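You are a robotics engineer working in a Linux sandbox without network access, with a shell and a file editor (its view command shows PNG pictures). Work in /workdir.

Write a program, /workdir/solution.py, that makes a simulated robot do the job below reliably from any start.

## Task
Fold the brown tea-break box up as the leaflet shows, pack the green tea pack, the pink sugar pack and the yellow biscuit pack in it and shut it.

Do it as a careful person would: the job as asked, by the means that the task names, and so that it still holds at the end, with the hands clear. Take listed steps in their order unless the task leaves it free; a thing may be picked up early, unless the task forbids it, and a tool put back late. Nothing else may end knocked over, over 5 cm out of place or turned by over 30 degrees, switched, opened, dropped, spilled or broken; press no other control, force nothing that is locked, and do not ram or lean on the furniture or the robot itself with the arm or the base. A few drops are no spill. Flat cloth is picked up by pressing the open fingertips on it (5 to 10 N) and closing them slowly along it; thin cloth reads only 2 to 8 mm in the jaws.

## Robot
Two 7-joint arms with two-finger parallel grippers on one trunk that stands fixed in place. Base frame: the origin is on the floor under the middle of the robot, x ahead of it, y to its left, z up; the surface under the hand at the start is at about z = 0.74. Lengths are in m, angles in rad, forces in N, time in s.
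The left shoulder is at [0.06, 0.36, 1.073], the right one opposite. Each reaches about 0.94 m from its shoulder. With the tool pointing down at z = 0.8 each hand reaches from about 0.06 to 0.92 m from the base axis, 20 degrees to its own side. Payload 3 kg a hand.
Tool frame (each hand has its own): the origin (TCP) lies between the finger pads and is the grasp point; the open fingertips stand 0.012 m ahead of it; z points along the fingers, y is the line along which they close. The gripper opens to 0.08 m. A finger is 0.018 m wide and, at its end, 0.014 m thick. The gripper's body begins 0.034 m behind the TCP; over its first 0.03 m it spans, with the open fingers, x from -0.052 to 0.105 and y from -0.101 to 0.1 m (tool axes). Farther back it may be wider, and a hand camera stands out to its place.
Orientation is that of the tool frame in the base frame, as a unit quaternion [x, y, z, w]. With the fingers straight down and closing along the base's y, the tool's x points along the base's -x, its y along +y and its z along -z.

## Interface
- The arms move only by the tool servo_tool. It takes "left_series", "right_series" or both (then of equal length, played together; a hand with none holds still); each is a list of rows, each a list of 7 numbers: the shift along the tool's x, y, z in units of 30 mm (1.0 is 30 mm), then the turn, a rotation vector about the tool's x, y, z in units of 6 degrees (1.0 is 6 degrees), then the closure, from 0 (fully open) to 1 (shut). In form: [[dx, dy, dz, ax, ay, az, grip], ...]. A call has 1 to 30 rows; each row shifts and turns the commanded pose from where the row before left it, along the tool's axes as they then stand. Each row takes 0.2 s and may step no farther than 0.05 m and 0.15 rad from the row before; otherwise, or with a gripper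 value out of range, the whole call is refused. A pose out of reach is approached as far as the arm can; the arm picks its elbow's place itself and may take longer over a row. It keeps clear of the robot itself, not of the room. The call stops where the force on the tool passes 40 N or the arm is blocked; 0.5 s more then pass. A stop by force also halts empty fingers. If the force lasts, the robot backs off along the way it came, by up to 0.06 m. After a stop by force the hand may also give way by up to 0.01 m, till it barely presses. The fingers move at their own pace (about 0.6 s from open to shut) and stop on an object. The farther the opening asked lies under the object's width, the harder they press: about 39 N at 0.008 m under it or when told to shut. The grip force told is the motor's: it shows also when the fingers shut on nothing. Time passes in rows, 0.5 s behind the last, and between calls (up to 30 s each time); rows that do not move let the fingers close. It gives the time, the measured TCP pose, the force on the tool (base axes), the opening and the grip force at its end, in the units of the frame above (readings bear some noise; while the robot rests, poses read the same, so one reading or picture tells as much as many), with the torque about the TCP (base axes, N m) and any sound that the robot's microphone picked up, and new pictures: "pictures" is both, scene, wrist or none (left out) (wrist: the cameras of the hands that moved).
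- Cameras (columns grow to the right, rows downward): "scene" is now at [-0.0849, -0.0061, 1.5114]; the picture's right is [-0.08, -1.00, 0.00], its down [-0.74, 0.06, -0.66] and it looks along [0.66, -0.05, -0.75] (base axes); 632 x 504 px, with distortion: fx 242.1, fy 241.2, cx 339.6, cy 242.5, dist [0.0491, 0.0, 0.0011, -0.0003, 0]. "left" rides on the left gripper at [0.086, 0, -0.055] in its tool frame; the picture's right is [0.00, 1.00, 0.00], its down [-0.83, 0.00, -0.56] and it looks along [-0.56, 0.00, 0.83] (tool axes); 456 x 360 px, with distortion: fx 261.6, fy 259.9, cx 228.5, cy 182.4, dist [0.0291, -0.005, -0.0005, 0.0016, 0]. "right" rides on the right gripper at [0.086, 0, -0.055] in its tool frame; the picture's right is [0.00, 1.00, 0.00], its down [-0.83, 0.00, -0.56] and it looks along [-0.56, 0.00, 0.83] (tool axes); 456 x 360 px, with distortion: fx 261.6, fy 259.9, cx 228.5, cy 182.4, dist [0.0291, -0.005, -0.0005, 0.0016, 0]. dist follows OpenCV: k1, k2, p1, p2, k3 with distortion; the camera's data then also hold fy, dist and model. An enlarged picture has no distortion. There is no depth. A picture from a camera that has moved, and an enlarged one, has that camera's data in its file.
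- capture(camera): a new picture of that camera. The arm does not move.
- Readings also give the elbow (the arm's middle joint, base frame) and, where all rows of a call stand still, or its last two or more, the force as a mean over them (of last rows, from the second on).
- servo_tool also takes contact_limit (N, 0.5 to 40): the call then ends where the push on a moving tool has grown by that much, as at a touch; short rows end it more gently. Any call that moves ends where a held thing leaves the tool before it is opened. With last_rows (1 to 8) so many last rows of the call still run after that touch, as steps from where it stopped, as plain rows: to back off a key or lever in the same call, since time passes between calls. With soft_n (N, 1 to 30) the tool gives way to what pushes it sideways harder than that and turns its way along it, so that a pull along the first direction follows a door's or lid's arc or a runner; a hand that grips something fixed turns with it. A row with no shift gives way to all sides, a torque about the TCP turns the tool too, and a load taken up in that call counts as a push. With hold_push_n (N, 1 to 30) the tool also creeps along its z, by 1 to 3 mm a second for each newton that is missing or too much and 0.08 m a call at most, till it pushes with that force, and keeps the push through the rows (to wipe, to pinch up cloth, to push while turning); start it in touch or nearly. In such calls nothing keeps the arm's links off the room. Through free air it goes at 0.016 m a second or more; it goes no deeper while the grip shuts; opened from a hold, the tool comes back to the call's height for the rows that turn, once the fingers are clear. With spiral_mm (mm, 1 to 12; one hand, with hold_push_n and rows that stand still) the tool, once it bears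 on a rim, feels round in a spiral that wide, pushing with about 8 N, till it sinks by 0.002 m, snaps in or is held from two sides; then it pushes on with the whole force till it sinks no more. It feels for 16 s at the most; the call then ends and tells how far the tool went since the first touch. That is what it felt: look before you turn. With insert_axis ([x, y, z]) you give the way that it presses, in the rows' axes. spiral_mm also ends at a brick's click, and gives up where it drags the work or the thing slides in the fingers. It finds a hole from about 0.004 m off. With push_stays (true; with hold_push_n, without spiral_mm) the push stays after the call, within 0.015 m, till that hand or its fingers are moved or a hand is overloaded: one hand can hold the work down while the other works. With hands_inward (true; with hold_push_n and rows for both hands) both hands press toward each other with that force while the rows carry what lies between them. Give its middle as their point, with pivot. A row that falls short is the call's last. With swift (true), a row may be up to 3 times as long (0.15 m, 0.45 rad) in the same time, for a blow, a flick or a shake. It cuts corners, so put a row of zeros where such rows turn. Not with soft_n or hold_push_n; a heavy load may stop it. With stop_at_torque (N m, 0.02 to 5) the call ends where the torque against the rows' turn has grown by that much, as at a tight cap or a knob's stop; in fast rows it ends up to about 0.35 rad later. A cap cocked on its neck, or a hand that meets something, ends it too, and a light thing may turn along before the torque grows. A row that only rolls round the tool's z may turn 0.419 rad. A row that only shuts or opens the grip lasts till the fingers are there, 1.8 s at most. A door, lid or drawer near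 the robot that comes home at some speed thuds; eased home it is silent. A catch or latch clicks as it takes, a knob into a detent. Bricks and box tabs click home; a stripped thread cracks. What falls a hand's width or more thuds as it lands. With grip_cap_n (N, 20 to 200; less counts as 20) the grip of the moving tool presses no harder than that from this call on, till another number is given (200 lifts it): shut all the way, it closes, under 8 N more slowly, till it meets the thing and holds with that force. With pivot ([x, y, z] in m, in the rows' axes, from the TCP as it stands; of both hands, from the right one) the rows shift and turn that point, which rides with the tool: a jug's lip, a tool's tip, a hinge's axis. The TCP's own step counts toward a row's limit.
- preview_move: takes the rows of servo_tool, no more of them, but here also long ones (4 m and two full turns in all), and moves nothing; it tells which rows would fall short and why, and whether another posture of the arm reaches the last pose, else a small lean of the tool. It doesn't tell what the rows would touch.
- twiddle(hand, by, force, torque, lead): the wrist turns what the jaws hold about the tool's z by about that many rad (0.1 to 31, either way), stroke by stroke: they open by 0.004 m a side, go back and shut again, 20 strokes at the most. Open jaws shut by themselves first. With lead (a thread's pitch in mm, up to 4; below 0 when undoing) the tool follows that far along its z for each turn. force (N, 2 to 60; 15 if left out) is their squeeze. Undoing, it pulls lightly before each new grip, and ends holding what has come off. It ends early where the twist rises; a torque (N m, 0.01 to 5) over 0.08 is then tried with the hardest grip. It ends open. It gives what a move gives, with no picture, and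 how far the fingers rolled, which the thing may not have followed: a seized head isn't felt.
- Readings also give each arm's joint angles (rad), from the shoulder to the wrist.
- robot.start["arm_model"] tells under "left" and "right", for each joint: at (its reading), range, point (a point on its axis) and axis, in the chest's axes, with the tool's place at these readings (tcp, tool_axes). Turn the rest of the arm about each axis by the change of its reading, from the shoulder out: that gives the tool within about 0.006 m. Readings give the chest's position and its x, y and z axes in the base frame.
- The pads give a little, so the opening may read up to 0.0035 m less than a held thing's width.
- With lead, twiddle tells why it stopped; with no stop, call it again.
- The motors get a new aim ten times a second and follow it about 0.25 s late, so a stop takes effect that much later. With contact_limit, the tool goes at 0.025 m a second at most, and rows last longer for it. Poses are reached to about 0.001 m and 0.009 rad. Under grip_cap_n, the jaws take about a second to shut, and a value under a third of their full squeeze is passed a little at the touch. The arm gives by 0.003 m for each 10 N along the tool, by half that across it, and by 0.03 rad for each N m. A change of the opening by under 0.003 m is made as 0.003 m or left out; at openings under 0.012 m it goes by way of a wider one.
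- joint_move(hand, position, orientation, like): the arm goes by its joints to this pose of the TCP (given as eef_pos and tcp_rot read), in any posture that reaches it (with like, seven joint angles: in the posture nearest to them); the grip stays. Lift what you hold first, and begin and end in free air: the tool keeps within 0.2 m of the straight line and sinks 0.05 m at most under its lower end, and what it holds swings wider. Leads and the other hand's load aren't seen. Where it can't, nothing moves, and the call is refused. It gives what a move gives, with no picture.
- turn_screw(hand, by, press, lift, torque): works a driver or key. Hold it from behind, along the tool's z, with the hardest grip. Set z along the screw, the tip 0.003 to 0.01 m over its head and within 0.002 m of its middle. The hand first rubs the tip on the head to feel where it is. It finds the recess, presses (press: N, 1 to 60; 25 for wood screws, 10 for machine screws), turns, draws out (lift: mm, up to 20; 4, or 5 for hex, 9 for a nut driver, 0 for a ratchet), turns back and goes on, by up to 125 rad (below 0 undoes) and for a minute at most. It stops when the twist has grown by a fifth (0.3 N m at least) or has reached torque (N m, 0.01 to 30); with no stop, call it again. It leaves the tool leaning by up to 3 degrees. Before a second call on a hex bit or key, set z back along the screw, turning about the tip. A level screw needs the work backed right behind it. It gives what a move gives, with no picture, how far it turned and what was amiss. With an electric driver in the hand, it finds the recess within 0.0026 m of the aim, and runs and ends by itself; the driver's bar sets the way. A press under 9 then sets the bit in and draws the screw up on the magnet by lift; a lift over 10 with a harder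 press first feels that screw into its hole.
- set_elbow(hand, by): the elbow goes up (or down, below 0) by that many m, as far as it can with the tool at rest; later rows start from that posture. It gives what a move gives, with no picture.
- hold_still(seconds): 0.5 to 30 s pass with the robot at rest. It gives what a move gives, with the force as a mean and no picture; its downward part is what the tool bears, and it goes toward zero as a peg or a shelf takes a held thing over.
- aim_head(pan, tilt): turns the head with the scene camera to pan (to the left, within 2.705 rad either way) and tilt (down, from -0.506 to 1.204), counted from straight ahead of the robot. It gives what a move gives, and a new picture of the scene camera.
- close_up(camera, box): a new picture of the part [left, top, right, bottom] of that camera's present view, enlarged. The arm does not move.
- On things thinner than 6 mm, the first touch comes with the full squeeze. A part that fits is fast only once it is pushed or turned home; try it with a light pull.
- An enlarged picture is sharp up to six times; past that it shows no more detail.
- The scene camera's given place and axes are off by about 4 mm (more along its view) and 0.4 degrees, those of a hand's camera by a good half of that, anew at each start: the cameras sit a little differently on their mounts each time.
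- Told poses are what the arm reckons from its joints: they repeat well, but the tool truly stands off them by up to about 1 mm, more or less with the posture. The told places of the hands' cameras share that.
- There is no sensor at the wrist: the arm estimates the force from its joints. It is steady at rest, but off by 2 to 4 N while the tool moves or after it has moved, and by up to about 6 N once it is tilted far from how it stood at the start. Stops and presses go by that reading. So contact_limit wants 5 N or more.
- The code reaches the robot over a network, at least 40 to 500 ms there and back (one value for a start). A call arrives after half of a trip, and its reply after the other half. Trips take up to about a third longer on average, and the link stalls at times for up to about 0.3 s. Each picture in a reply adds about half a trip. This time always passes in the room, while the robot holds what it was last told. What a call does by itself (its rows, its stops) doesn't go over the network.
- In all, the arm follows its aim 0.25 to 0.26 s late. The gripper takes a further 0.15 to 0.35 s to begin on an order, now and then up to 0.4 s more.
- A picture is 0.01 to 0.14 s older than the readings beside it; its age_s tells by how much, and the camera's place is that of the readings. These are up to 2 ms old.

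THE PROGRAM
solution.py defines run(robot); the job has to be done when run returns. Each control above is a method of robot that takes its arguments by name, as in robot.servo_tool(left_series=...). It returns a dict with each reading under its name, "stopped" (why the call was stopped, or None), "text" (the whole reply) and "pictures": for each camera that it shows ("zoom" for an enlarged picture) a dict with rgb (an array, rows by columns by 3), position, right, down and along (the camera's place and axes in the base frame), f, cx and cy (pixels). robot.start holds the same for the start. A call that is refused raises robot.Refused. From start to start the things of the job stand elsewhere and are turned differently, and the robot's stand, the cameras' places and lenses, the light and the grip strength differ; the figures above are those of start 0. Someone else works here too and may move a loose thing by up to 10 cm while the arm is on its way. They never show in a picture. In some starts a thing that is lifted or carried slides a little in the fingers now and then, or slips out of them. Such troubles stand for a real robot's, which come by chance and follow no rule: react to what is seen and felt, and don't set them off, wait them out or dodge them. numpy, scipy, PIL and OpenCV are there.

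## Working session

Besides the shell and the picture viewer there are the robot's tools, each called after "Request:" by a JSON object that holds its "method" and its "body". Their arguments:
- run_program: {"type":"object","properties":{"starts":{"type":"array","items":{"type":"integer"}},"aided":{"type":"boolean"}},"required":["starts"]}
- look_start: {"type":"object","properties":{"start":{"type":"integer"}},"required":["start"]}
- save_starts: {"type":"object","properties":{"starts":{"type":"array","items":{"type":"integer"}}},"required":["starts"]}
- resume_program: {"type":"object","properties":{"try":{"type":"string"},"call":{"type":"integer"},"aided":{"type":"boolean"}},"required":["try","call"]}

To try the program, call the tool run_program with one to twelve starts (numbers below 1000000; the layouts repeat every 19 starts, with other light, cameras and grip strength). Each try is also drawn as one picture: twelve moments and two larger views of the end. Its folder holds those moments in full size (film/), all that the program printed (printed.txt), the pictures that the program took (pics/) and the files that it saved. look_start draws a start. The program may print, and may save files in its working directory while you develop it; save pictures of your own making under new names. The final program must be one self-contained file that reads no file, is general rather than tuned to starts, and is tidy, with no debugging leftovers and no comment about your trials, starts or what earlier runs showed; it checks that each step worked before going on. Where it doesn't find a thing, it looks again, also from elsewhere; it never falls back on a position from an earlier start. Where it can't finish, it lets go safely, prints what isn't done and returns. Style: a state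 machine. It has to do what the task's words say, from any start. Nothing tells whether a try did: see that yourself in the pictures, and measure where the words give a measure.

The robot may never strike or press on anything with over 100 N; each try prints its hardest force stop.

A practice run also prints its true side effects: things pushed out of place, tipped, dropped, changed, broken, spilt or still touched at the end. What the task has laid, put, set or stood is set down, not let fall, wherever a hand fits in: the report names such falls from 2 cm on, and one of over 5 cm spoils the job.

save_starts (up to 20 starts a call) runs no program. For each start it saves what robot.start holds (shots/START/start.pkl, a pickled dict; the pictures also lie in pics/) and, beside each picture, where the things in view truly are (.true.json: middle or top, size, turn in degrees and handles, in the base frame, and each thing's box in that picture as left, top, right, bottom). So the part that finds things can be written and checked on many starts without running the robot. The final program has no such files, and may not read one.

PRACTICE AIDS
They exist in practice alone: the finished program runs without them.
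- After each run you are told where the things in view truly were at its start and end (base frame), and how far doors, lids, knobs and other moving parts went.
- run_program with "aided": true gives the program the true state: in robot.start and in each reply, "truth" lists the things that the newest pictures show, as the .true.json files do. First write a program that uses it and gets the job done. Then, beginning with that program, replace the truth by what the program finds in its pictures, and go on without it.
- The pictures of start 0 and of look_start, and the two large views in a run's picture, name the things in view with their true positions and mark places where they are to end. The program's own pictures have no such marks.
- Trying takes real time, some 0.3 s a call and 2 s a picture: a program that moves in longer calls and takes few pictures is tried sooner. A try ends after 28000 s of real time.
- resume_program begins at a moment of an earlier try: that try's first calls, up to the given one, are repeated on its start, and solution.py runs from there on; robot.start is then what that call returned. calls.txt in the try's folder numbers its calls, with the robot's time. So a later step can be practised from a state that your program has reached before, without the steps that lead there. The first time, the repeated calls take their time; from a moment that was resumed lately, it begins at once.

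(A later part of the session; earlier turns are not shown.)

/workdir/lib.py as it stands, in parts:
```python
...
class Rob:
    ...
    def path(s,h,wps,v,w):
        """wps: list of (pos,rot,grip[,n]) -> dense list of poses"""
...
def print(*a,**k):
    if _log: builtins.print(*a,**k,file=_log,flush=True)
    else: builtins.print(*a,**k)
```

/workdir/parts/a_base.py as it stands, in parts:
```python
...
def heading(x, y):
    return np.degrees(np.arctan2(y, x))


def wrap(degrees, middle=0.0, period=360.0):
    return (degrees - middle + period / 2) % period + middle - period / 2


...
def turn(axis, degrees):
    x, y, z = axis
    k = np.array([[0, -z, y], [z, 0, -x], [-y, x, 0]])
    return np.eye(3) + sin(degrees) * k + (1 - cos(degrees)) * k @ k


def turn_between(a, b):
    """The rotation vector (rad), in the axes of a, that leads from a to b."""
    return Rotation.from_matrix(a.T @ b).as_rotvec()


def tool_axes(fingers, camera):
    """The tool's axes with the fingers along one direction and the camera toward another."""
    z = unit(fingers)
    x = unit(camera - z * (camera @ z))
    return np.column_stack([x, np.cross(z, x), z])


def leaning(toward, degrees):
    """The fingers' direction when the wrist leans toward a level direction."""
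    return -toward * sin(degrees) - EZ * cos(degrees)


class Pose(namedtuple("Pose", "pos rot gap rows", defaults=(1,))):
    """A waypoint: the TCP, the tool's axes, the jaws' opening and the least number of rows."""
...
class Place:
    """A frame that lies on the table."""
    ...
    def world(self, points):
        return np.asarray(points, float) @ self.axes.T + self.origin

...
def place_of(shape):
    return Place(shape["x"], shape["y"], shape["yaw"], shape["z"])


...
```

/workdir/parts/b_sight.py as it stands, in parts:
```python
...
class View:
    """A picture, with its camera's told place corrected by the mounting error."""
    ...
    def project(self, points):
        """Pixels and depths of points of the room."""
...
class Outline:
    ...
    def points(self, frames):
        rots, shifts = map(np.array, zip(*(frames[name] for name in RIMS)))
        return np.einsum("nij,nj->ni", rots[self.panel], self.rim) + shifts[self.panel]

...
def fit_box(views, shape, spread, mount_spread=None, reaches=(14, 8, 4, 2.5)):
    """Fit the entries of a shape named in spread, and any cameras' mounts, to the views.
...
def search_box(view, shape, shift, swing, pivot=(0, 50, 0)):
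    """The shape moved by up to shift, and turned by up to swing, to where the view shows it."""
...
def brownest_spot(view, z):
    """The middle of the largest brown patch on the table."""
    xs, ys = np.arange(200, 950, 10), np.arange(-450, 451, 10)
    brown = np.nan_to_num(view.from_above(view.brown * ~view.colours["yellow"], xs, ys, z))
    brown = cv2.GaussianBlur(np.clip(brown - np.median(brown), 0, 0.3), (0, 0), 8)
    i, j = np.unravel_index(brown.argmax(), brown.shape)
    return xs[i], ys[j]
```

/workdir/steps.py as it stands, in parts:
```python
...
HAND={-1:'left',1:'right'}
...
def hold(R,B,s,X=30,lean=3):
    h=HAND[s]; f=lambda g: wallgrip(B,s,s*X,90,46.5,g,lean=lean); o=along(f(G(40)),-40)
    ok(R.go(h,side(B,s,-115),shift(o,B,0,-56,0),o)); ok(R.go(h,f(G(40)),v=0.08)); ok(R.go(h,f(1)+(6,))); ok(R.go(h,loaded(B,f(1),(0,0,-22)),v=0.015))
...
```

```bash
cd /workdir; cat solution.py; cat model.py; cat last.sh; cat mont.py; ls runs | tail -30; ls runs/066* 
```

```text
import sys; sys.path.insert(0,'/workdir')
from steps import *
def run(robot):
    R=Rob(robot); R.cam('scene')
    B=Box(.53,-.05,-90)
    def rep(tag):
        report(R,B,tag,half=0.17,at=(0,10,60))
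        print('   ',*[f"{t['name'][:2]}{fm(B.inv(t['centre']),1)}/{(t['yaw']-B.yaw)%180-90:.0f}/{t.get('tilt')}" for t in R.last['truth'] if 'pack' in t['name']])
    R.cmd['right']=loaded(B,fix(B,1,90),(0,0,-22))[:2]
    try:
        ok(R.go("left",B.tool(V(-300,-40,110),-Z,V(0,-1,0),0)))
        B2=Box(.53,0,-90); drag(R,B,B2,1,90); B=B2; leave_front(R,B,1,90)
        ok(R.move(right=[B.tool(V(300,-40,150),-Z,V(0,-1,0),0)],left=[B.tool(V(-300,-40,150),-Z,V(0,-1,0),0)]))
        B=truebox(R.call('capture',camera='scene'))
        P={'pink':(.527,-.311,-104,105,45),'yellow':(.62,-.225,92,90,50),'green':(.764,.262,165,100,56)}
        for name,X0,X1,tilt,Zt,low in (('pink',-42,-49,12,17,6),('yellow',8,-14,0,23,9),('green',46,46,-12,17,6)):
            x,y,yaw,l,w=P[name]; s=1 if y<0 else -1; h=HAND[s]
            d=V(cd(yaw),sd(yaw),0); d*=np.sign(d@V(-cd(30),-s*sd(30),0))
            Rm=frame(-Z,d); off=8
            A=lambda z,g: (V(x,y,TABLE+(z+12)/1000)+d*off/1000,Rm,g)
            ok(R.go(h,A(120,0))); R.call('capture',camera=h)
            ok(R.go(h,A(25,0))); ok(R.go(h,A(low,0),v=0.05)); ok(R.go(h,A(low,1)+(6,))); hands(R,B,'gripped')
            Q=lambda X,Y,z,t=tilt,g=1: B.tool(V(X,Y-off,z),V(-sd(t),0,-cd(t)),V(0,-1,0),g)
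            ok(R.go(h,A(35,1))); ok(R.go(h,Q(s*230,-10,40,0),Q(s*220,-10,90,0),Q(X0,0,95))); R.call('capture',camera=h); rep('over')
            Y=min(8,56.5-l/2)
            ok(R.go(h,Q(X0,0,45),v=0.06)); ok(R.go(h,Q(X0,0,Zt),Q(X1,Y,Zt),v=0.025)); rep('in')
            g=G(w+5)
            ok(R.go(h,Q(X1,Y,Zt,g=g)+(5,),along(Q(X1,Y,Zt,g=g),-70),Q(X1,-10,100,0,g),B.tool(V(s*300,-40,150),-Z,V(0,-1,0),0))); rep('out')
            B=truebox(R.last) or B
    except Stop: rep('stop')
"""kinematics + rough clearance model (development only)"""
import numpy as np, pickle
from scipy.spatial.transform import Rotation as Rot
from lib import V, rot, frame, unit, sd, cd, Box, DOWN
_st=pickle.load(open('/workdir/shots/0/start.pkl','rb')); AM=_st['arm_model']; CH=np.array([0,0,1.073])
def rodr(a,t):
    K=np.array([[0,-a[2],a[1]],[a[2],0,-a[0]],[-a[1],a[0],0]]); return np.eye(3)+np.sin(t)*K+(1-np.cos(t))*K@K
class Arm:
    def __init__(s,h):
        m=AM[h]; s.h=h; s.ey=None; s.q0=np.array(m['at']); s.lim=np.array(m['range']); s.P=np.array(m['point'])+CH; s.A=np.array([unit(a) for a in m['axis']])
        s.tcp=np.array(m['tcp'])+CH; s.R0=Rot.from_matrix(np.array(m['tool_axes']).T).as_matrix()
    def fk(s,q):
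        R=np.eye(3); t=np.zeros(3); P=[];A=[]
        for i in range(7):
            P.append(R@s.P[i]+t); A.append(R@s.A[i])
            Ri=rodr(s.A[i],q[i]-s.q0[i]); t=t+R@(s.P[i]-Ri@s.P[i]); R=R@Ri
        return R@s.tcp+t, R@s.R0, np.array(P), np.array(A)
    def ik(s,p,R,q,it=60,null=0.05):
        q=q.copy(); mid=s.lim.mean(1); half=(s.lim[:,1]-s.lim[:,0])/2
        for k in range(it):
            p0,R0,P,A=s.fk(q); e=np.r_[p-p0,0.3*Rot.from_matrix(R@R0.T).as_rotvec()]
            J=np.vstack([np.cross(A,p0-P).T,0.3*A.T]); err=np.linalg.norm(e)
            if err<2e-4 and k>3: break
            Ji=J.T@np.linalg.inv(J@J.T+1e-4*np.eye(6))
            u=(q-mid)/half; g=-null*(u**7*4+0.3*(q-s.q0)/half)
            if s.ey is not None:
                Je=np.r_[np.cross(A[:3],P[3]-P[:3])[:,1],0,0,0,0]; g=-null*u**7*2+Je*(s.ey-P[3][1])*14
            dq=Ji@e+(np.eye(7)-Ji@J)@g*(k<it-8); dq*=min(1,0.3/max(1e-9,abs(dq).max()))
            q=np.clip(q+dq,s.lim[:,0]+0.02,s.lim[:,1]-0.02)
        return q,err
    def margin(s,q): return np.minimum(q-s.lim[:,0],s.lim[:,1]-q)
    def spheres(s,q):
        p,R,P,A=s.fk(q); out=[]
        def cap(a,b,r,n): out.extend([(*(a+(b-a)*t),r) for t in np.linspace(0,1,n)])
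        z=R[:,2]
        cap(p-z*0.135,p-z*0.235,0.047,4)
        cap(P[5]-A[5]*0.03,P[5]+A[5]*0.03,0.055,3); cap(P[5],p-z*0.207,0.05,3)
        sg=SIDE[s.h]
        cap(P[5]+A[5]*0.06*sg,P[5]+A[5]*0.085*sg,0.045,2)
        cap(P[5]+A[5]*0.085*sg,P[5]+A[5]*0.06*sg-A[4]*FORE[s.h]*0.16,0.035,5)
        cap(P[5]-A[4]*FORE[s.h]*0.19,P[5]-A[4]*FORE[s.h]*0.36,0.06,4)
        cap(P[3]-A[3]*0.05,P[3]+A[3]*0.05,0.065,3); cap(P[1],P[2],0.065,6)
        return np.array(out)
ARMS={h:Arm(h) for h in ('left','right')}
FORE={h:np.sign(a.A[4]@(a.P[5]-a.P[3])) for h,a in ARMS.items()}
SIDE={h:np.sign(a.A[5][1])*(1 if h=='right' else -1) for h,a in ARMS.items()}
def _box(x0,x1,y0,y1,z0,z1,st=5):
    ax=[np.linspace(a,b,max(2,int(abs(b-a)/st)+1)) for a,b in ((x0,x1),(y0,y1),(z0,z1))]
    G=np.stack(np.meshgrid(*ax,indexing='ij'),-1); m=np.ones(G.shape[:3],bool); m[1:-1,1:-1,1:-1]=False
    return G[m]
def _body():
    b=_box(-1,1,-101,101,-34,-104,6); b=np.vstack([b,_box(-1,1,-101,101,-34,-36,6)*[0.5,1,1]])
    b[:,0]*=np.interp(-b[:,2],[34,104],[19,26])
    c=_box(-12,12,-13,13,-14,14); c=c@rot([0,1,0],-34).T+[93,0,-62]
    st=np.vstack([_box(-5,5,-5,5,-5,5,10)+V(25,0,-85)+(V(85,0,-62)-V(25,0,-85))*t for t in np.linspace(0,1,10)])
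    return {'body':b,'cw':_box(-52,-30,-25,25,-48,-85),'cam':np.vstack([c,st])}
BODY=_body()
def hand_parts(gap):
    t=_box(-9,9,0,14,-7,12,3); f=_box(-10.5,10.5,0,1,-7,-34,3)
    f[:,1]=np.where(f[:,1]>0.5,np.interp(-f[:,2],[7,28],[14,26]),np.interp(-f[:,2],[7,28],[8,18]))
    def two(a): a=a+[0,gap/2,0]; return np.vstack([a,a*[1,-1,1]])
    return dict(BODY,tip=two(t),flare=two(f))
# ---- box panels: name -> (parent, hinge point, axis, polygon)
def _mir(p): return [(-x,y) for x,y in p]
EAR=[(100,61),(150,61),(153,65),(153,103),(130,117),(100,118.5)]
WING=[(92,124),(103,127),(115,135),(130,151),(145.5,171),(145.5,208),(92,227)]
PAN={'base':(None,None,None,[(-103.3,-59),(103.3,-59),(103.3,59),(-103.3,59)]),
 'F':('base',(0,-59),(-1,0),[(-100,-59),(-100,-120.5),(100,-120.5),(100,-59)]),
 'B':('base',(0,59),(1,0),[(-100,59),(100,59),(100,120.5),(-100,120.5)]),
 'L':('B',(0,122),(1,0),[(-92,122),(92,122),(92,236.5),(-92,236.5)]),
 'Tuck':('L',(0,236.5),(1,0),[(-88,236.5),(88,236.5),(88,275),(75,292.6),(-75,292.6),(-88,275)])}
for k,sg in (('r',1),('l',-1)):
    m=(lambda p:p) if sg>0 else _mir
    PAN[k+'O']=('base',(sg*103.3,0),(0,-sg),m([(103.3,-59.5),(166.3,-59.5),(166.3,59.5),(103.3,59.5)]))
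    PAN[k+'T']=(k+'O',(sg*166.3,0),(0,-sg),m([(166.3,-55.5),(173.1,-55.5),(173.1,55.5),(166.3,55.5)]))
    PAN[k+'I']=(k+'T',(sg*173.1,0),(0,-sg),m([(173.1,-55.5),(232.5,-52.5),(232.5,52.5),(173.1,55.5)]))
    PAN[k+'Be']=('B',(sg*100,0),(0,-sg),m(EAR)); PAN[k+'Fe']=('F',(sg*100,0),(0,-sg),m([(x,-y) for x,y in EAR]))
    PAN[k+'Lw']=('L',(sg*92,0),(0,-sg),m(WING))
def panel_frames(ang):
    Fr={}
    for n,(par,pt,ax,poly) in PAN.items():
        if par is None: Ri=rot([-1,0,0],ang.get('tilt',0)); Fr[n]=(Ri,V(0,59,1.5)-Ri@V(0,59,1.5)); continue
        R,t=Fr[par]; Ri=rot([*ax,0],ang.get(n,0)); P=V(*pt,1.5); Fr[n]=(R@Ri,t+R@(P-Ri@P))
    return Fr
def poly_dist(Q,poly):
    poly=np.array(poly,float); a=poly; b=np.roll(poly,-1,0); e=b-a
    d=Q[:,None,:2]-a; t=np.clip((d*e).sum(-1)/(e*e).sum(-1),0,1); dist=np.linalg.norm(d-t[...,None]*e,axis=-1).min(1)
    cr=e[:,0]*d[...,1]-e[:,1]*d[...,0]; inside=(cr>=0).all(1)|(cr<=0).all(1)
    return np.hypot(np.where(inside,0,dist),Q[:,2]-1.5)-1.5
class World:
    def __init__(s,B,q=None):
        s.B=B; s.q=q or {h:a.q0.copy() for h,a in ARMS.items()}; s.gap={'left':0,'right':0}; s.err={}
    def set(s,h,wp,steps=6):
        a=ARMS[h]; p0,R0,_,_=a.fk(s.q[h]); rv=Rot.from_matrix(R0.T@wp[1]).as_rotvec()
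        n=max(1,int(np.linalg.norm(rv)/0.25),int(np.linalg.norm(wp[0]-p0)/0.06))
        for i in range(1,n+1):
            s.q[h],s.err[h]=a.ik(p0+(wp[0]-p0)*i/n,R0@Rot.from_rotvec(rv*i/n).as_matrix(),s.q[h],it=25)
        if wp[2] is not None: s.gap[h]=80*(1-wp[2])
    def cloud(s,h):
        p,R,_,_=ARMS[h].fk(s.q[h]); out={}
        for k,P in hand_parts(s.gap[h]).items(): out[k]=np.c_[((p+P@R.T/1000)-s.B.o)@s.B.R*1000,np.zeros(len(P))]
        S=ARMS[h].spheres(s.q[h]); out['arm']=np.c_[(S[:,:3]-s.B.o)@s.B.R*1000,S[:,3]*1000]
        return out
    def check(s,ang,hands=('left','right'),lim=12):
        from scipy.spatial import cKDTree
        Fr=panel_frames(ang); C={h:s.cloud(h) for h in hands}; res={}
        for h in hands:
            for k,P in C[h].items():
                if k!='tip': res[f'{h[0]}.{k}-table']=(P[:,2]-P[:,3]).min()
                for n,(R,t) in Fr.items(): res[f'{h[0]}.{k}-{n}']=(poly_dist((P[:,:3]-t)@R,PAN[n][3])-P[:,3]).min()
        out={k:v for k,v in res.items() if v<(lim if '.tip' not in k else 3)}
        if len(hands)==2:
            best=(1e9,'')
            for k,P in C['left'].items():
                for j,Q in C['right'].items():
                    if k=='arm' or j=='arm': d=(np.linalg.norm(P[:,None,:3]-Q[None,:,:3],axis=-1)-P[:,None,3]-Q[None,:,3]).min()
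                    else: d=cKDTree(P[:,:3]).query(Q[:,:3])[0].min()
                    if k=='arm' and j=='arm': out['AA']=d
                    else: best=min(best,(d,f'LR.{k}-{j}'))
            if best[0]<30: out[best[1]]=best[0]
        for h in hands:
            m=ARMS[h].margin(s.q[h]); 
            if m.min()<0.25: out[f'{h[0]}.j{m.argmin()+1}']=np.degrees(m.min())
            S=ARMS[h].spheres(s.q[h]); wy=(S[:,1]-S[:,3]).min()+0.58
            if wy<0.08: out['wall']=wy*1000
            if s.err.get(h,0)>1e-3: out[f'{h[0]}.IKERR']=s.err[h]*1000
        return out
    def draw(s,ang,hands=('left','right'),sc=1.0,size=420):
        import cv2
        Fr=panel_frames(ang); ims=[]
        for ex,ey,c in (((1,0,0),(0,1,0),(0,40,0)),((1,0,0),(0,0,1),(0,0,150)),((0,1,0),(0,0,1),(0,40,150))):
            im=np.full((size,size,3),255,np.uint8); M=np.array([ex,np.negative(ey)],float)*sc*size/520
            f=lambda P:((P-c)@M.T+size/2).round().astype(np.int32)
            for h in hands:
                col=(220,60,60) if h=='right' else (60,60,220)
                for k,P in s.cloud(h).items():
                    for (u,v),r in zip(f(P[:,:3]),P[:,3]): cv2.circle(im,(int(u),int(v)),int(r*sc*size/520),col if k!='arm' else tuple(int(160+x/3) for x in col),1 if r else -1)
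            for n,(R,t) in Fr.items():
                P=np.c_[np.array(PAN[n][3]),np.full(len(PAN[n][3]),1.5)]@R.T+t; cv2.polylines(im,[f(P)],True,(120,70,0),1,cv2.LINE_AA)
            ims.append(im)
        return np.hstack(ims)
def show(d): return ' '.join(f'{k}={v:.0f}' for k,v in d.items())
#!/bin/bash
# last.sh [cols width ids...]: log of the newest run, and a montage
d=$(ls -d /workdir/runs/* | tail -1); echo $d; cat $d/log.txt; n=$(basename $d | cut -c1-3)
if [ -n "$1" ]; then python3 /workdir/mont.py $((10#$n)) "$@"; fi
#!/usr/bin/env python3
"""mont.py run [cols] [width] [ids...] -> /tmp/m.png"""
import sys, glob, os
from PIL import Image, ImageDraw
run=sys.argv[1]
d=sorted(glob.glob(f'/workdir/runs/{int(run):03d}_*'))[0]
cols=int(sys.argv[2]) if len(sys.argv)>2 else 3
w=int(sys.argv[3]) if len(sys.argv)>3 else 500
fs=[f for f in sorted(glob.glob(d+'/pics/*.png')) if not os.path.basename(f).startswith('000')]
if len(sys.argv)>4:
    sel=[]
    for a in sys.argv[4:]:
        if ':' in a:
            i,j=a.split(':'); sel+=fs[int(i) if i else None:int(j) if j else None]
        else: sel.append(fs[int(a)])
    fs=sel
if not fs: print("no pictures"); sys.exit()
h=int(w*0.795); rows=(len(fs)+cols-1)//cols
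W=Image.new('RGB',(cols*w,rows*h))
for i,f in enumerate(fs):
    im=Image.open(f).convert('RGB').resize((w,h),Image.LANCZOS)
    ImageDraw.Draw(im).text((3,3),os.path.basename(f)[:-4],fill=(255,255,0))
    W.paste(im,((i%cols)*w,(i//cols)*h))
W.save('/tmp/m.png'); print(len(fs),W.size)
037_start1
038_start1
039_start1
040_start1
041_start1
042_start1
043_start1
044_start1
045_start1
046_start1
047_start1
048_start1
049_start1
050_start1
051_start1
052_start1
053_start1
054_start1
055_start1
056_start1
057_start1
058_start1
059_start1
060_start1
061_start1
062_start1
063_start1
064_start1
065_start1
066_start1
calls.txt
film
film.png
log.txt
pics
printed.txt
solution.py
```

View /workdir/start0/pics/000_scene.png

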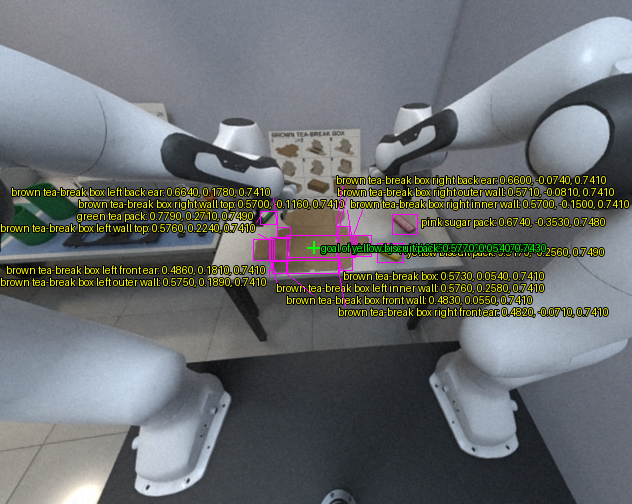

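```bash
cd /workdir; cat > parts/c_arms.py <<'EOF'


# ------------------------------------------------------------------------------------ moving

DOWN = tool_axes(-EZ, -EX)
ROW_TIME = 0.2


def swing_and_roll(side, rot):
    """Tool axes as a lean from upright (a rotation vector) and the camera's turn outward."""
    axis = np.cross(-EZ, rot[:, 2])
    swing = axis / (np.linalg.norm(axis) + 1e-12) * heading(-rot[2, 2], np.linalg.norm(axis))
    camera = Rotation.from_rotvec(-swing, degrees=True).apply(rot[:, 0])
    return np.append(swing, wrap(heading(-camera[0], -side * camera[1]), middle=60))


def between(side, start, goal, share):
    """A pose part of the way to a goal; the wrist rolls the way that stays within its range."""
    a, b = swing_and_roll(side, start.rot), swing_and_roll(side, goal.rot)
    *swing, roll = a + (b - a) * share
    rot = Rotation.from_rotvec(swing, degrees=True).as_matrix() @ turn(EZ, side * roll) @ DOWN
    return Pose(start.pos + (goal.pos - start.pos) * share, rot, goal.gap)


def fill_in(side, start, waypoints, speed, spin):
    """One pose for each row of a move along the waypoints."""
    poses = []
    for goal in waypoints:
        angle = np.linalg.norm(swing_and_roll(side, goal.rot) - swing_and_roll(side, start.rot))
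        seconds = max(np.linalg.norm(goal.pos - start.pos) / speed, angle / spin)
        count = max(goal.rows, int(np.ceil(seconds / ROW_TIME - 1e-6)))
        poses += [between(side, start, goal, (i + 1) / count) for i in range(count)]
        start = goal
    return poses


def rows_along(start, poses):
    rows = []
    for pose in poses:
        shift = start.rot.T @ (pose.pos - start.pos) / 30
        rotation = np.degrees(turn_between(start.rot, pose.rot)) / 6
        rows.append([*map(float, shift), *map(float, rotation), float(np.clip(1 - pose.gap / 80, 0, 1))])
        start = pose
    return rows


class Stopped(Trouble):
    """A move ended early."""


class Arms:
    """Both arms, with the poses they were last told to hold."""

    def __init__(self, robot):
        self.robot, self.reading, self.sounds = robot, robot.start, []
        self.aim = {side: self.pose(side) for side in HAND}

    def call(self, control, **arguments):
        reply = getattr(self.robot, control)(**arguments)
        if "left_eef_pos" in reply:
            self.reading = reply
        if reply.get("heard"):
            self.sounds.append(str(reply["heard"]))
        return reply

    def read(self, side, name):
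        return np.array(self.reading[f"{HAND[side]}_{name}"], float)

    def gap(self, side):
        return float(self.read(side, "finger_gap")) * 1000

    def force(self, side):
        return self.read(side, "wrist_force")

    def pose(self, side):
        rot = Rotation.from_quat(self.read(side, "tcp_rot")).as_matrix()
        return Pose(self.read(side, "eef_pos") * 1000, rot, self.gap(side))

    def lag(self, side):
        """How far the hand is from its aim: a distance and an angle."""
        pose, aim = self.pose(side), self.aim[side]
        return (np.linalg.norm(pose.pos - aim.pos),
                np.degrees(np.linalg.norm(turn_between(pose.rot, aim.rot))))

    def take_pose_as_aim(self, side):
        self.aim[side] = self.pose(side)._replace(gap=self.aim[side].gap)

    def wait(self, seconds):
        self.call("hold_still", seconds=seconds)

    def go(self, side, *waypoints, **options):
        return self.move({side: waypoints}, **options)

    def move(self, paths, speed=200, spin=37, **options):
        """Lead one hand or both along their waypoints (mm/s, degrees/s)."""
        queues = {side: fill_in(side, self.aim[side], path, speed, spin) for side, path in paths.items()}
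        length = max(map(len, queues.values()))
        queues = {side: queue + queue[-1:] * (length - len(queue)) for side, queue in queues.items()}
        calls = -(-length // 30)
        for first, last in zip(*(length * np.arange(i, calls + i) // calls for i in (0, 1))):
            series = {f"{HAND[side]}_series": rows_along(self.aim[side], queue[first:last])
                      for side, queue in queues.items()}
            reply = self.call("servo_tool", **series, **options)
            for side, queue in queues.items():
                self.aim[side] = queue[last - 1]
            distance, angle = np.max([self.lag(side) for side in queues], axis=0)
            if reply["stopped"] or distance > 14 or angle > 7:
                for side in queues:
                    self.take_pose_as_aim(side)
                raise Stopped(reply["stopped"] or f"an arm fell short by {distance:.0f} mm, {angle:.0f} degrees")
        return reply
EOF
cat > build.py <<'EOF'
#!/usr/bin/env python3
"""build.py [letters] [extra files...] -> solution.py"""
import sys, glob, os
letters=sys.argv[1] if len(sys.argv)>1 else 'abcdefgh'
src=''.join(open(f).read() for f in sorted(glob.glob('/workdir/parts/*.py')) if os.path.basename(f)[0] in letters)
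for f in sys.argv[2:]: src+='\n\n'+open(f).read()
compile(src,'solution.py','exec')
open('/workdir/solution.py','w').write(src); print(len(src.split('\n')),'lines')
EOF
chmod +x build.py; mkdir -p x; cat > x/preview.py <<'EOF'
def run(robot):
    import time
    A=Arms(robot)
    B=Place(456,22,-88,740)
    def pv(paths):
        t=time.time()
        r=robot.preview_move(**{HAND[s]+'_series':rows_along(A.aim[s],p) for s,p in paths.items()})
        print({k:v for k,v in r.items() if k not in robot.start or k in('text','t')},round(time.time()-t,1))
    pin=lambda s,z: B.pose((-s*20,97,z),leaning(-EY,32),-EY,80,(-9,0,12))
    lift=lambda s,z: B.pose((s*45,-86,z),leaning(-EY,3),EX*s,80)
    pv({-1:[pin(1,70),pin(1,3)],1:[lift(1,70),lift(1,0)]})
    pv({-1:[pin(1,70),pin(1,3)],1:[B.pose((0,60,70),-EZ,-EY,80),B.pose((0,60,0),-EZ,-EY,80)]})
    pv({1:[B.pose((0,-200,70),-EZ,-EY,80),B.pose((0,-300,0),leaning(-EY,50),-EY,80)]})
EOF
./build.py ac x/preview.py
```

```text
317 lines
```

Request:
{"method": "run_program", "body": {"starts": [1]}}

```text
start 1: the program ran to its end; ended at 0 s after 3 calls; force stops 0; side effects: none; picture: runs/067_start1/film.png
truly, at the start (base frame, m): brown tea-break box middle [0.456, 0.022, 0.741], turned -88.0 degrees; green tea pack middle [0.764, 0.262, 0.749], turned 165.0 degrees; brown tea-break box inside top [0.46, 0.022, 0.743], turned -88.0 degrees; pink sugar pack middle [0.527, -0.311, 0.748], turned -104.0 degrees; yellow biscuit pack middle [0.62, -0.225, 0.749], turned 92.0 degrees; brown tea-break box right lid wing middle [0.639, -0.088, 0.741], turned to 0.0 degrees (shut 90.0, open 0.0); brown tea-break box right inner wall middle [0.462, -0.182, 0.741], turned to 0.0 degrees (shut 90.0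, open 0.0); brown tea-break box right back ear middle [0.549, -0.102, 0.741], turned to 0.0 degrees (shut 90.0, open 0.0); brown tea-break box left back ear middle [0.541, 0.15, 0.741], turned to 0.0 degrees (shut 90.0, open 0.0); brown tea-break box right wall top middle [0.461, -0.148, 0.741], turned to 0.0 degrees (shut 90.0, open 0.0); brown tea-break box left lid wing middle [0.633, 0.142, 0.741], turned to 0.0 degrees (shut 90.0, open 0.0); brown tea-break box left outer wall middle [0.452, 0.157, 0.741], turned to -0.0 degrees (shut 90.0, open 0.0); brown tea-break box left wall top middle [0.451, 0.191, 0.741], turned to 0.0 degrees (shut 90.0, open 0.0); brown tea-break box back wall middle [0.547, 0.024, 0.741], turned to -0.0 degrees (shut 90.0, open 0.0); brown tea-break box right outer wall middle [0.46, -0.113, 0.741], turned to -0.0 degrees (shut 90.0, open 0.0); brown tea-break box left inner wall middle [0.45, 0.226, 0.741], turned to 0.0 degrees (shut 90.0, open 0.0)
truly, at the end (base frame, m): brown tea-break box middle [0.456, 0.022, 0.741], turned -88.0 degrees; green tea pack middle [0.764, 0.262, 0.749], turned 165.0 degrees; brown tea-break box inside top [0.46, 0.022, 0.743], turned -88.0 degrees; pink sugar pack middle [0.527, -0.311, 0.748], turned -104.0 degrees; yellow biscuit pack middle [0.62, -0.225, 0.749], turned 92.0 degrees; brown tea-break box right lid wing middle [0.639, -0.088, 0.741], turned to 0.0 degrees (shut 90.0, open 0.0); brown tea-break box right inner wall middle [0.462, -0.182, 0.741], turned to 0.0 degrees (shut 90.0, open 0.0); brown tea-break box right back ear middle [0.549, -0.102, 0.741], turned to 0.0 degrees (shut 90.0, open 0.0); brown tea-break box left back ear middle [0.541, 0.15, 0.741], turned to 0.0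 degrees (shut 90.0, open 0.0); brown tea-break box right wall top middle [0.461, -0.148, 0.741], turned to 0.0 degrees (shut 90.0, open 0.0); brown tea-break box left lid wing middle [0.633, 0.142, 0.741], turned to 0.0 degrees (shut 90.0, open 0.0); brown tea-break box left outer wall middle [0.452, 0.157, 0.741], turned to -0.0 degrees (shut 90.0, open 0.0); brown tea-break box left wall top middle [0.451, 0.191, 0.741], turned to 0.0 degrees (shut 90.0, open 0.0); brown tea-break box back wall middle [0.547, 0.024, 0.741], turned to -0.0 degrees (shut 90.0, open 0.0); brown tea-break box right outer wall middle [0.46, -0.113, 0.741], turned to -0.0 degrees (shut 90.0, open 0.0); brown tea-break box left inner wall middle [0.45, 0.226, 0.741], turned to 0.0 degrees (shut 90.0, open 0.0)
truly, parts that move: brown tea-break box right lid wing turns from 90 (shut) to 0 (open) degrees: 0 at the start, 0 to 0 on the way, 0 at the end; brown tea-break box right inner wall turns from 90 (shut) to 0 (open) degrees: 0 at the start, 0 to 0 on the way, 0 at the end; brown tea-break box right back ear turns from 90 (shut) to 0 (open) degrees: 0 at the start, 0 to 0 on the way, 0 at the end; brown tea-break box left back ear turns from 90 (shut) to 0 (open) degrees: 0 at the start, 0 to 0 on the way, 0 at the end; brown tea-break box right wall top turns from 90 (shut) to 0 (open) degrees: 0 at the start, 0 to 0 on the way, 0 at the end; brown tea-break box left lid wing turns from 90 (shut) to 0 (open) degrees: 0 at the start, 0 to 0 on the way, 0 at the end; brown tea-break box left outer wall turns from 90 (shut) to 0 (open) degrees: -0 at the start, -0 to -0 on the way, -0 at the end; brown tea-break box left wall top turns from 90 (shut) to 0 (open) degrees: 0 at the start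, 0 to 0 on the way, 0 at the end
{'text': 'every row is in reach', 'every row is in reach': ''} 1.5
{'text': 'left hand would fall short: row 1 (row 1: the arm would meet the other arm; short by 0.044 m and 0.087 rad; another posture of the arm reaches the last pose)\nright hand would fall short: row 1 (row 1: the arm would meet the other arm; short by 0.036 m and 0.0 rad; another posture of the arm reaches the last pose)', 'left hand would fall short': 'row 1 (row 1: the arm would meet the other arm; short by 0.044 m and 0.087 rad; another posture of the arm reaches the last pose)', 'right hand would fall short': 'row 1 (row 1: the arm would meet the other arm; short by 0.036 m and 0.0 rad; another posture of the arm reaches the last pose)'} 1.8
{'text': "right hand would fall short: row 2 (row 2: the arm would meet the robot's body; short by 0.031 m and 0.192 rad; no clear posture reaches the last pose from here)", 'right hand would fall short': "row 2 (row 2: the arm would meet the robot's body; short by 0.031 m and 0.192 rad; no clear posture reaches the last pose from here)"} 1.5
```

```bash
cd /workdir
cat >> parts/c_arms.py <<'EOF'

    def can_follow(self, paths):
        """Whether the arms reach all these waypoints and keep clear of each other."""
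        length = max(map(len, paths.values()))
        series = {f"{HAND[side]}_series": rows_along(self.aim[side], path + path[-1:] * (length - len(path)))
                  for side, path in paths.items()}
        return "fall short" not in self.call("preview_move", **series)["text"]


class Eyes:
    """The three cameras, with what is known of how they sit on their mounts."""

    def __init__(self, arms):
        self.arms = arms
        self.mounts = {camera: np.zeros(6) for camera in ("scene", *HAND.values())}
        self.wide = View("scene", arms.reading["pictures"]["scene"], self.mounts)

    def close_up(self, points):
        """An enlarged view, by the scene camera, of the part of the room that holds the points."""
        pixels = self.wide.project(np.array(points))[0]
        size = vec(self.wide.width, self.wide.height) - 1
        half = size * min((np.ptp(pixels, axis=0) / size).max(), 1) / 2
        middle = np.clip((pixels.min(axis=0) + pixels.max(axis=0)) / 2, half, size - half)
        box = [int(v) for v in (*(middle - half), *(middle + half))]
        return View("scene", self.arms.call("close_up", camera="scene", box=box)["pictures"]["zoom"], self.mounts)

    def around(self, centre, radius):
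        return self.close_up([centre + radius * vec(cos(a), sin(a), 0) for a in range(0, 360, 45)])

    def from_hand(self, side):
        camera = HAND[side]
        return View(camera, self.arms.call("capture", camera=camera)["pictures"][camera], self.mounts)
EOF
cat > x/survey.py <<'EOF'
def run(robot):
    A=Arms(robot); E=Eyes(A)
    park={s:[Pose(vec(450,-s*400,740+240),DOWN,80)] for s in HAND}
    A.move(park,speed=240)
    v=E.close_up([vec(x,y,740) for x in (230,950) for y in (-600,480)])
    x,y=brownest_spot(v,740)
    sh=search_box(v,dict(FLAT,x=x-50,y=y,z=740,yaw=-90),70,180)
    sh=fit_box([v],sh,dict(x=20,y=20,yaw=8)).shape
    c=place_of(sh).world((0,60,0))
    E.around(c,270)
    for roll,dx in ((0,-40),(85,0),(170,40)):
        A.move({s:[Pose(c+vec(dx,-s*180,170),turn(EZ,s*roll)@DOWN,80)] for s in HAND},speed=240,spin=41)
        for s in HAND: E.from_hand(s)
        print(roll,[np.round(A.read(s,'joint angles'),1).tolist()+[A.read(s,'elbow')[1]] for s in HAND])
    A.move(park,speed=240,spin=41)
    E.around(c,270)
EOF
./build.py abc x/survey.py
```

```text
526 lines
```

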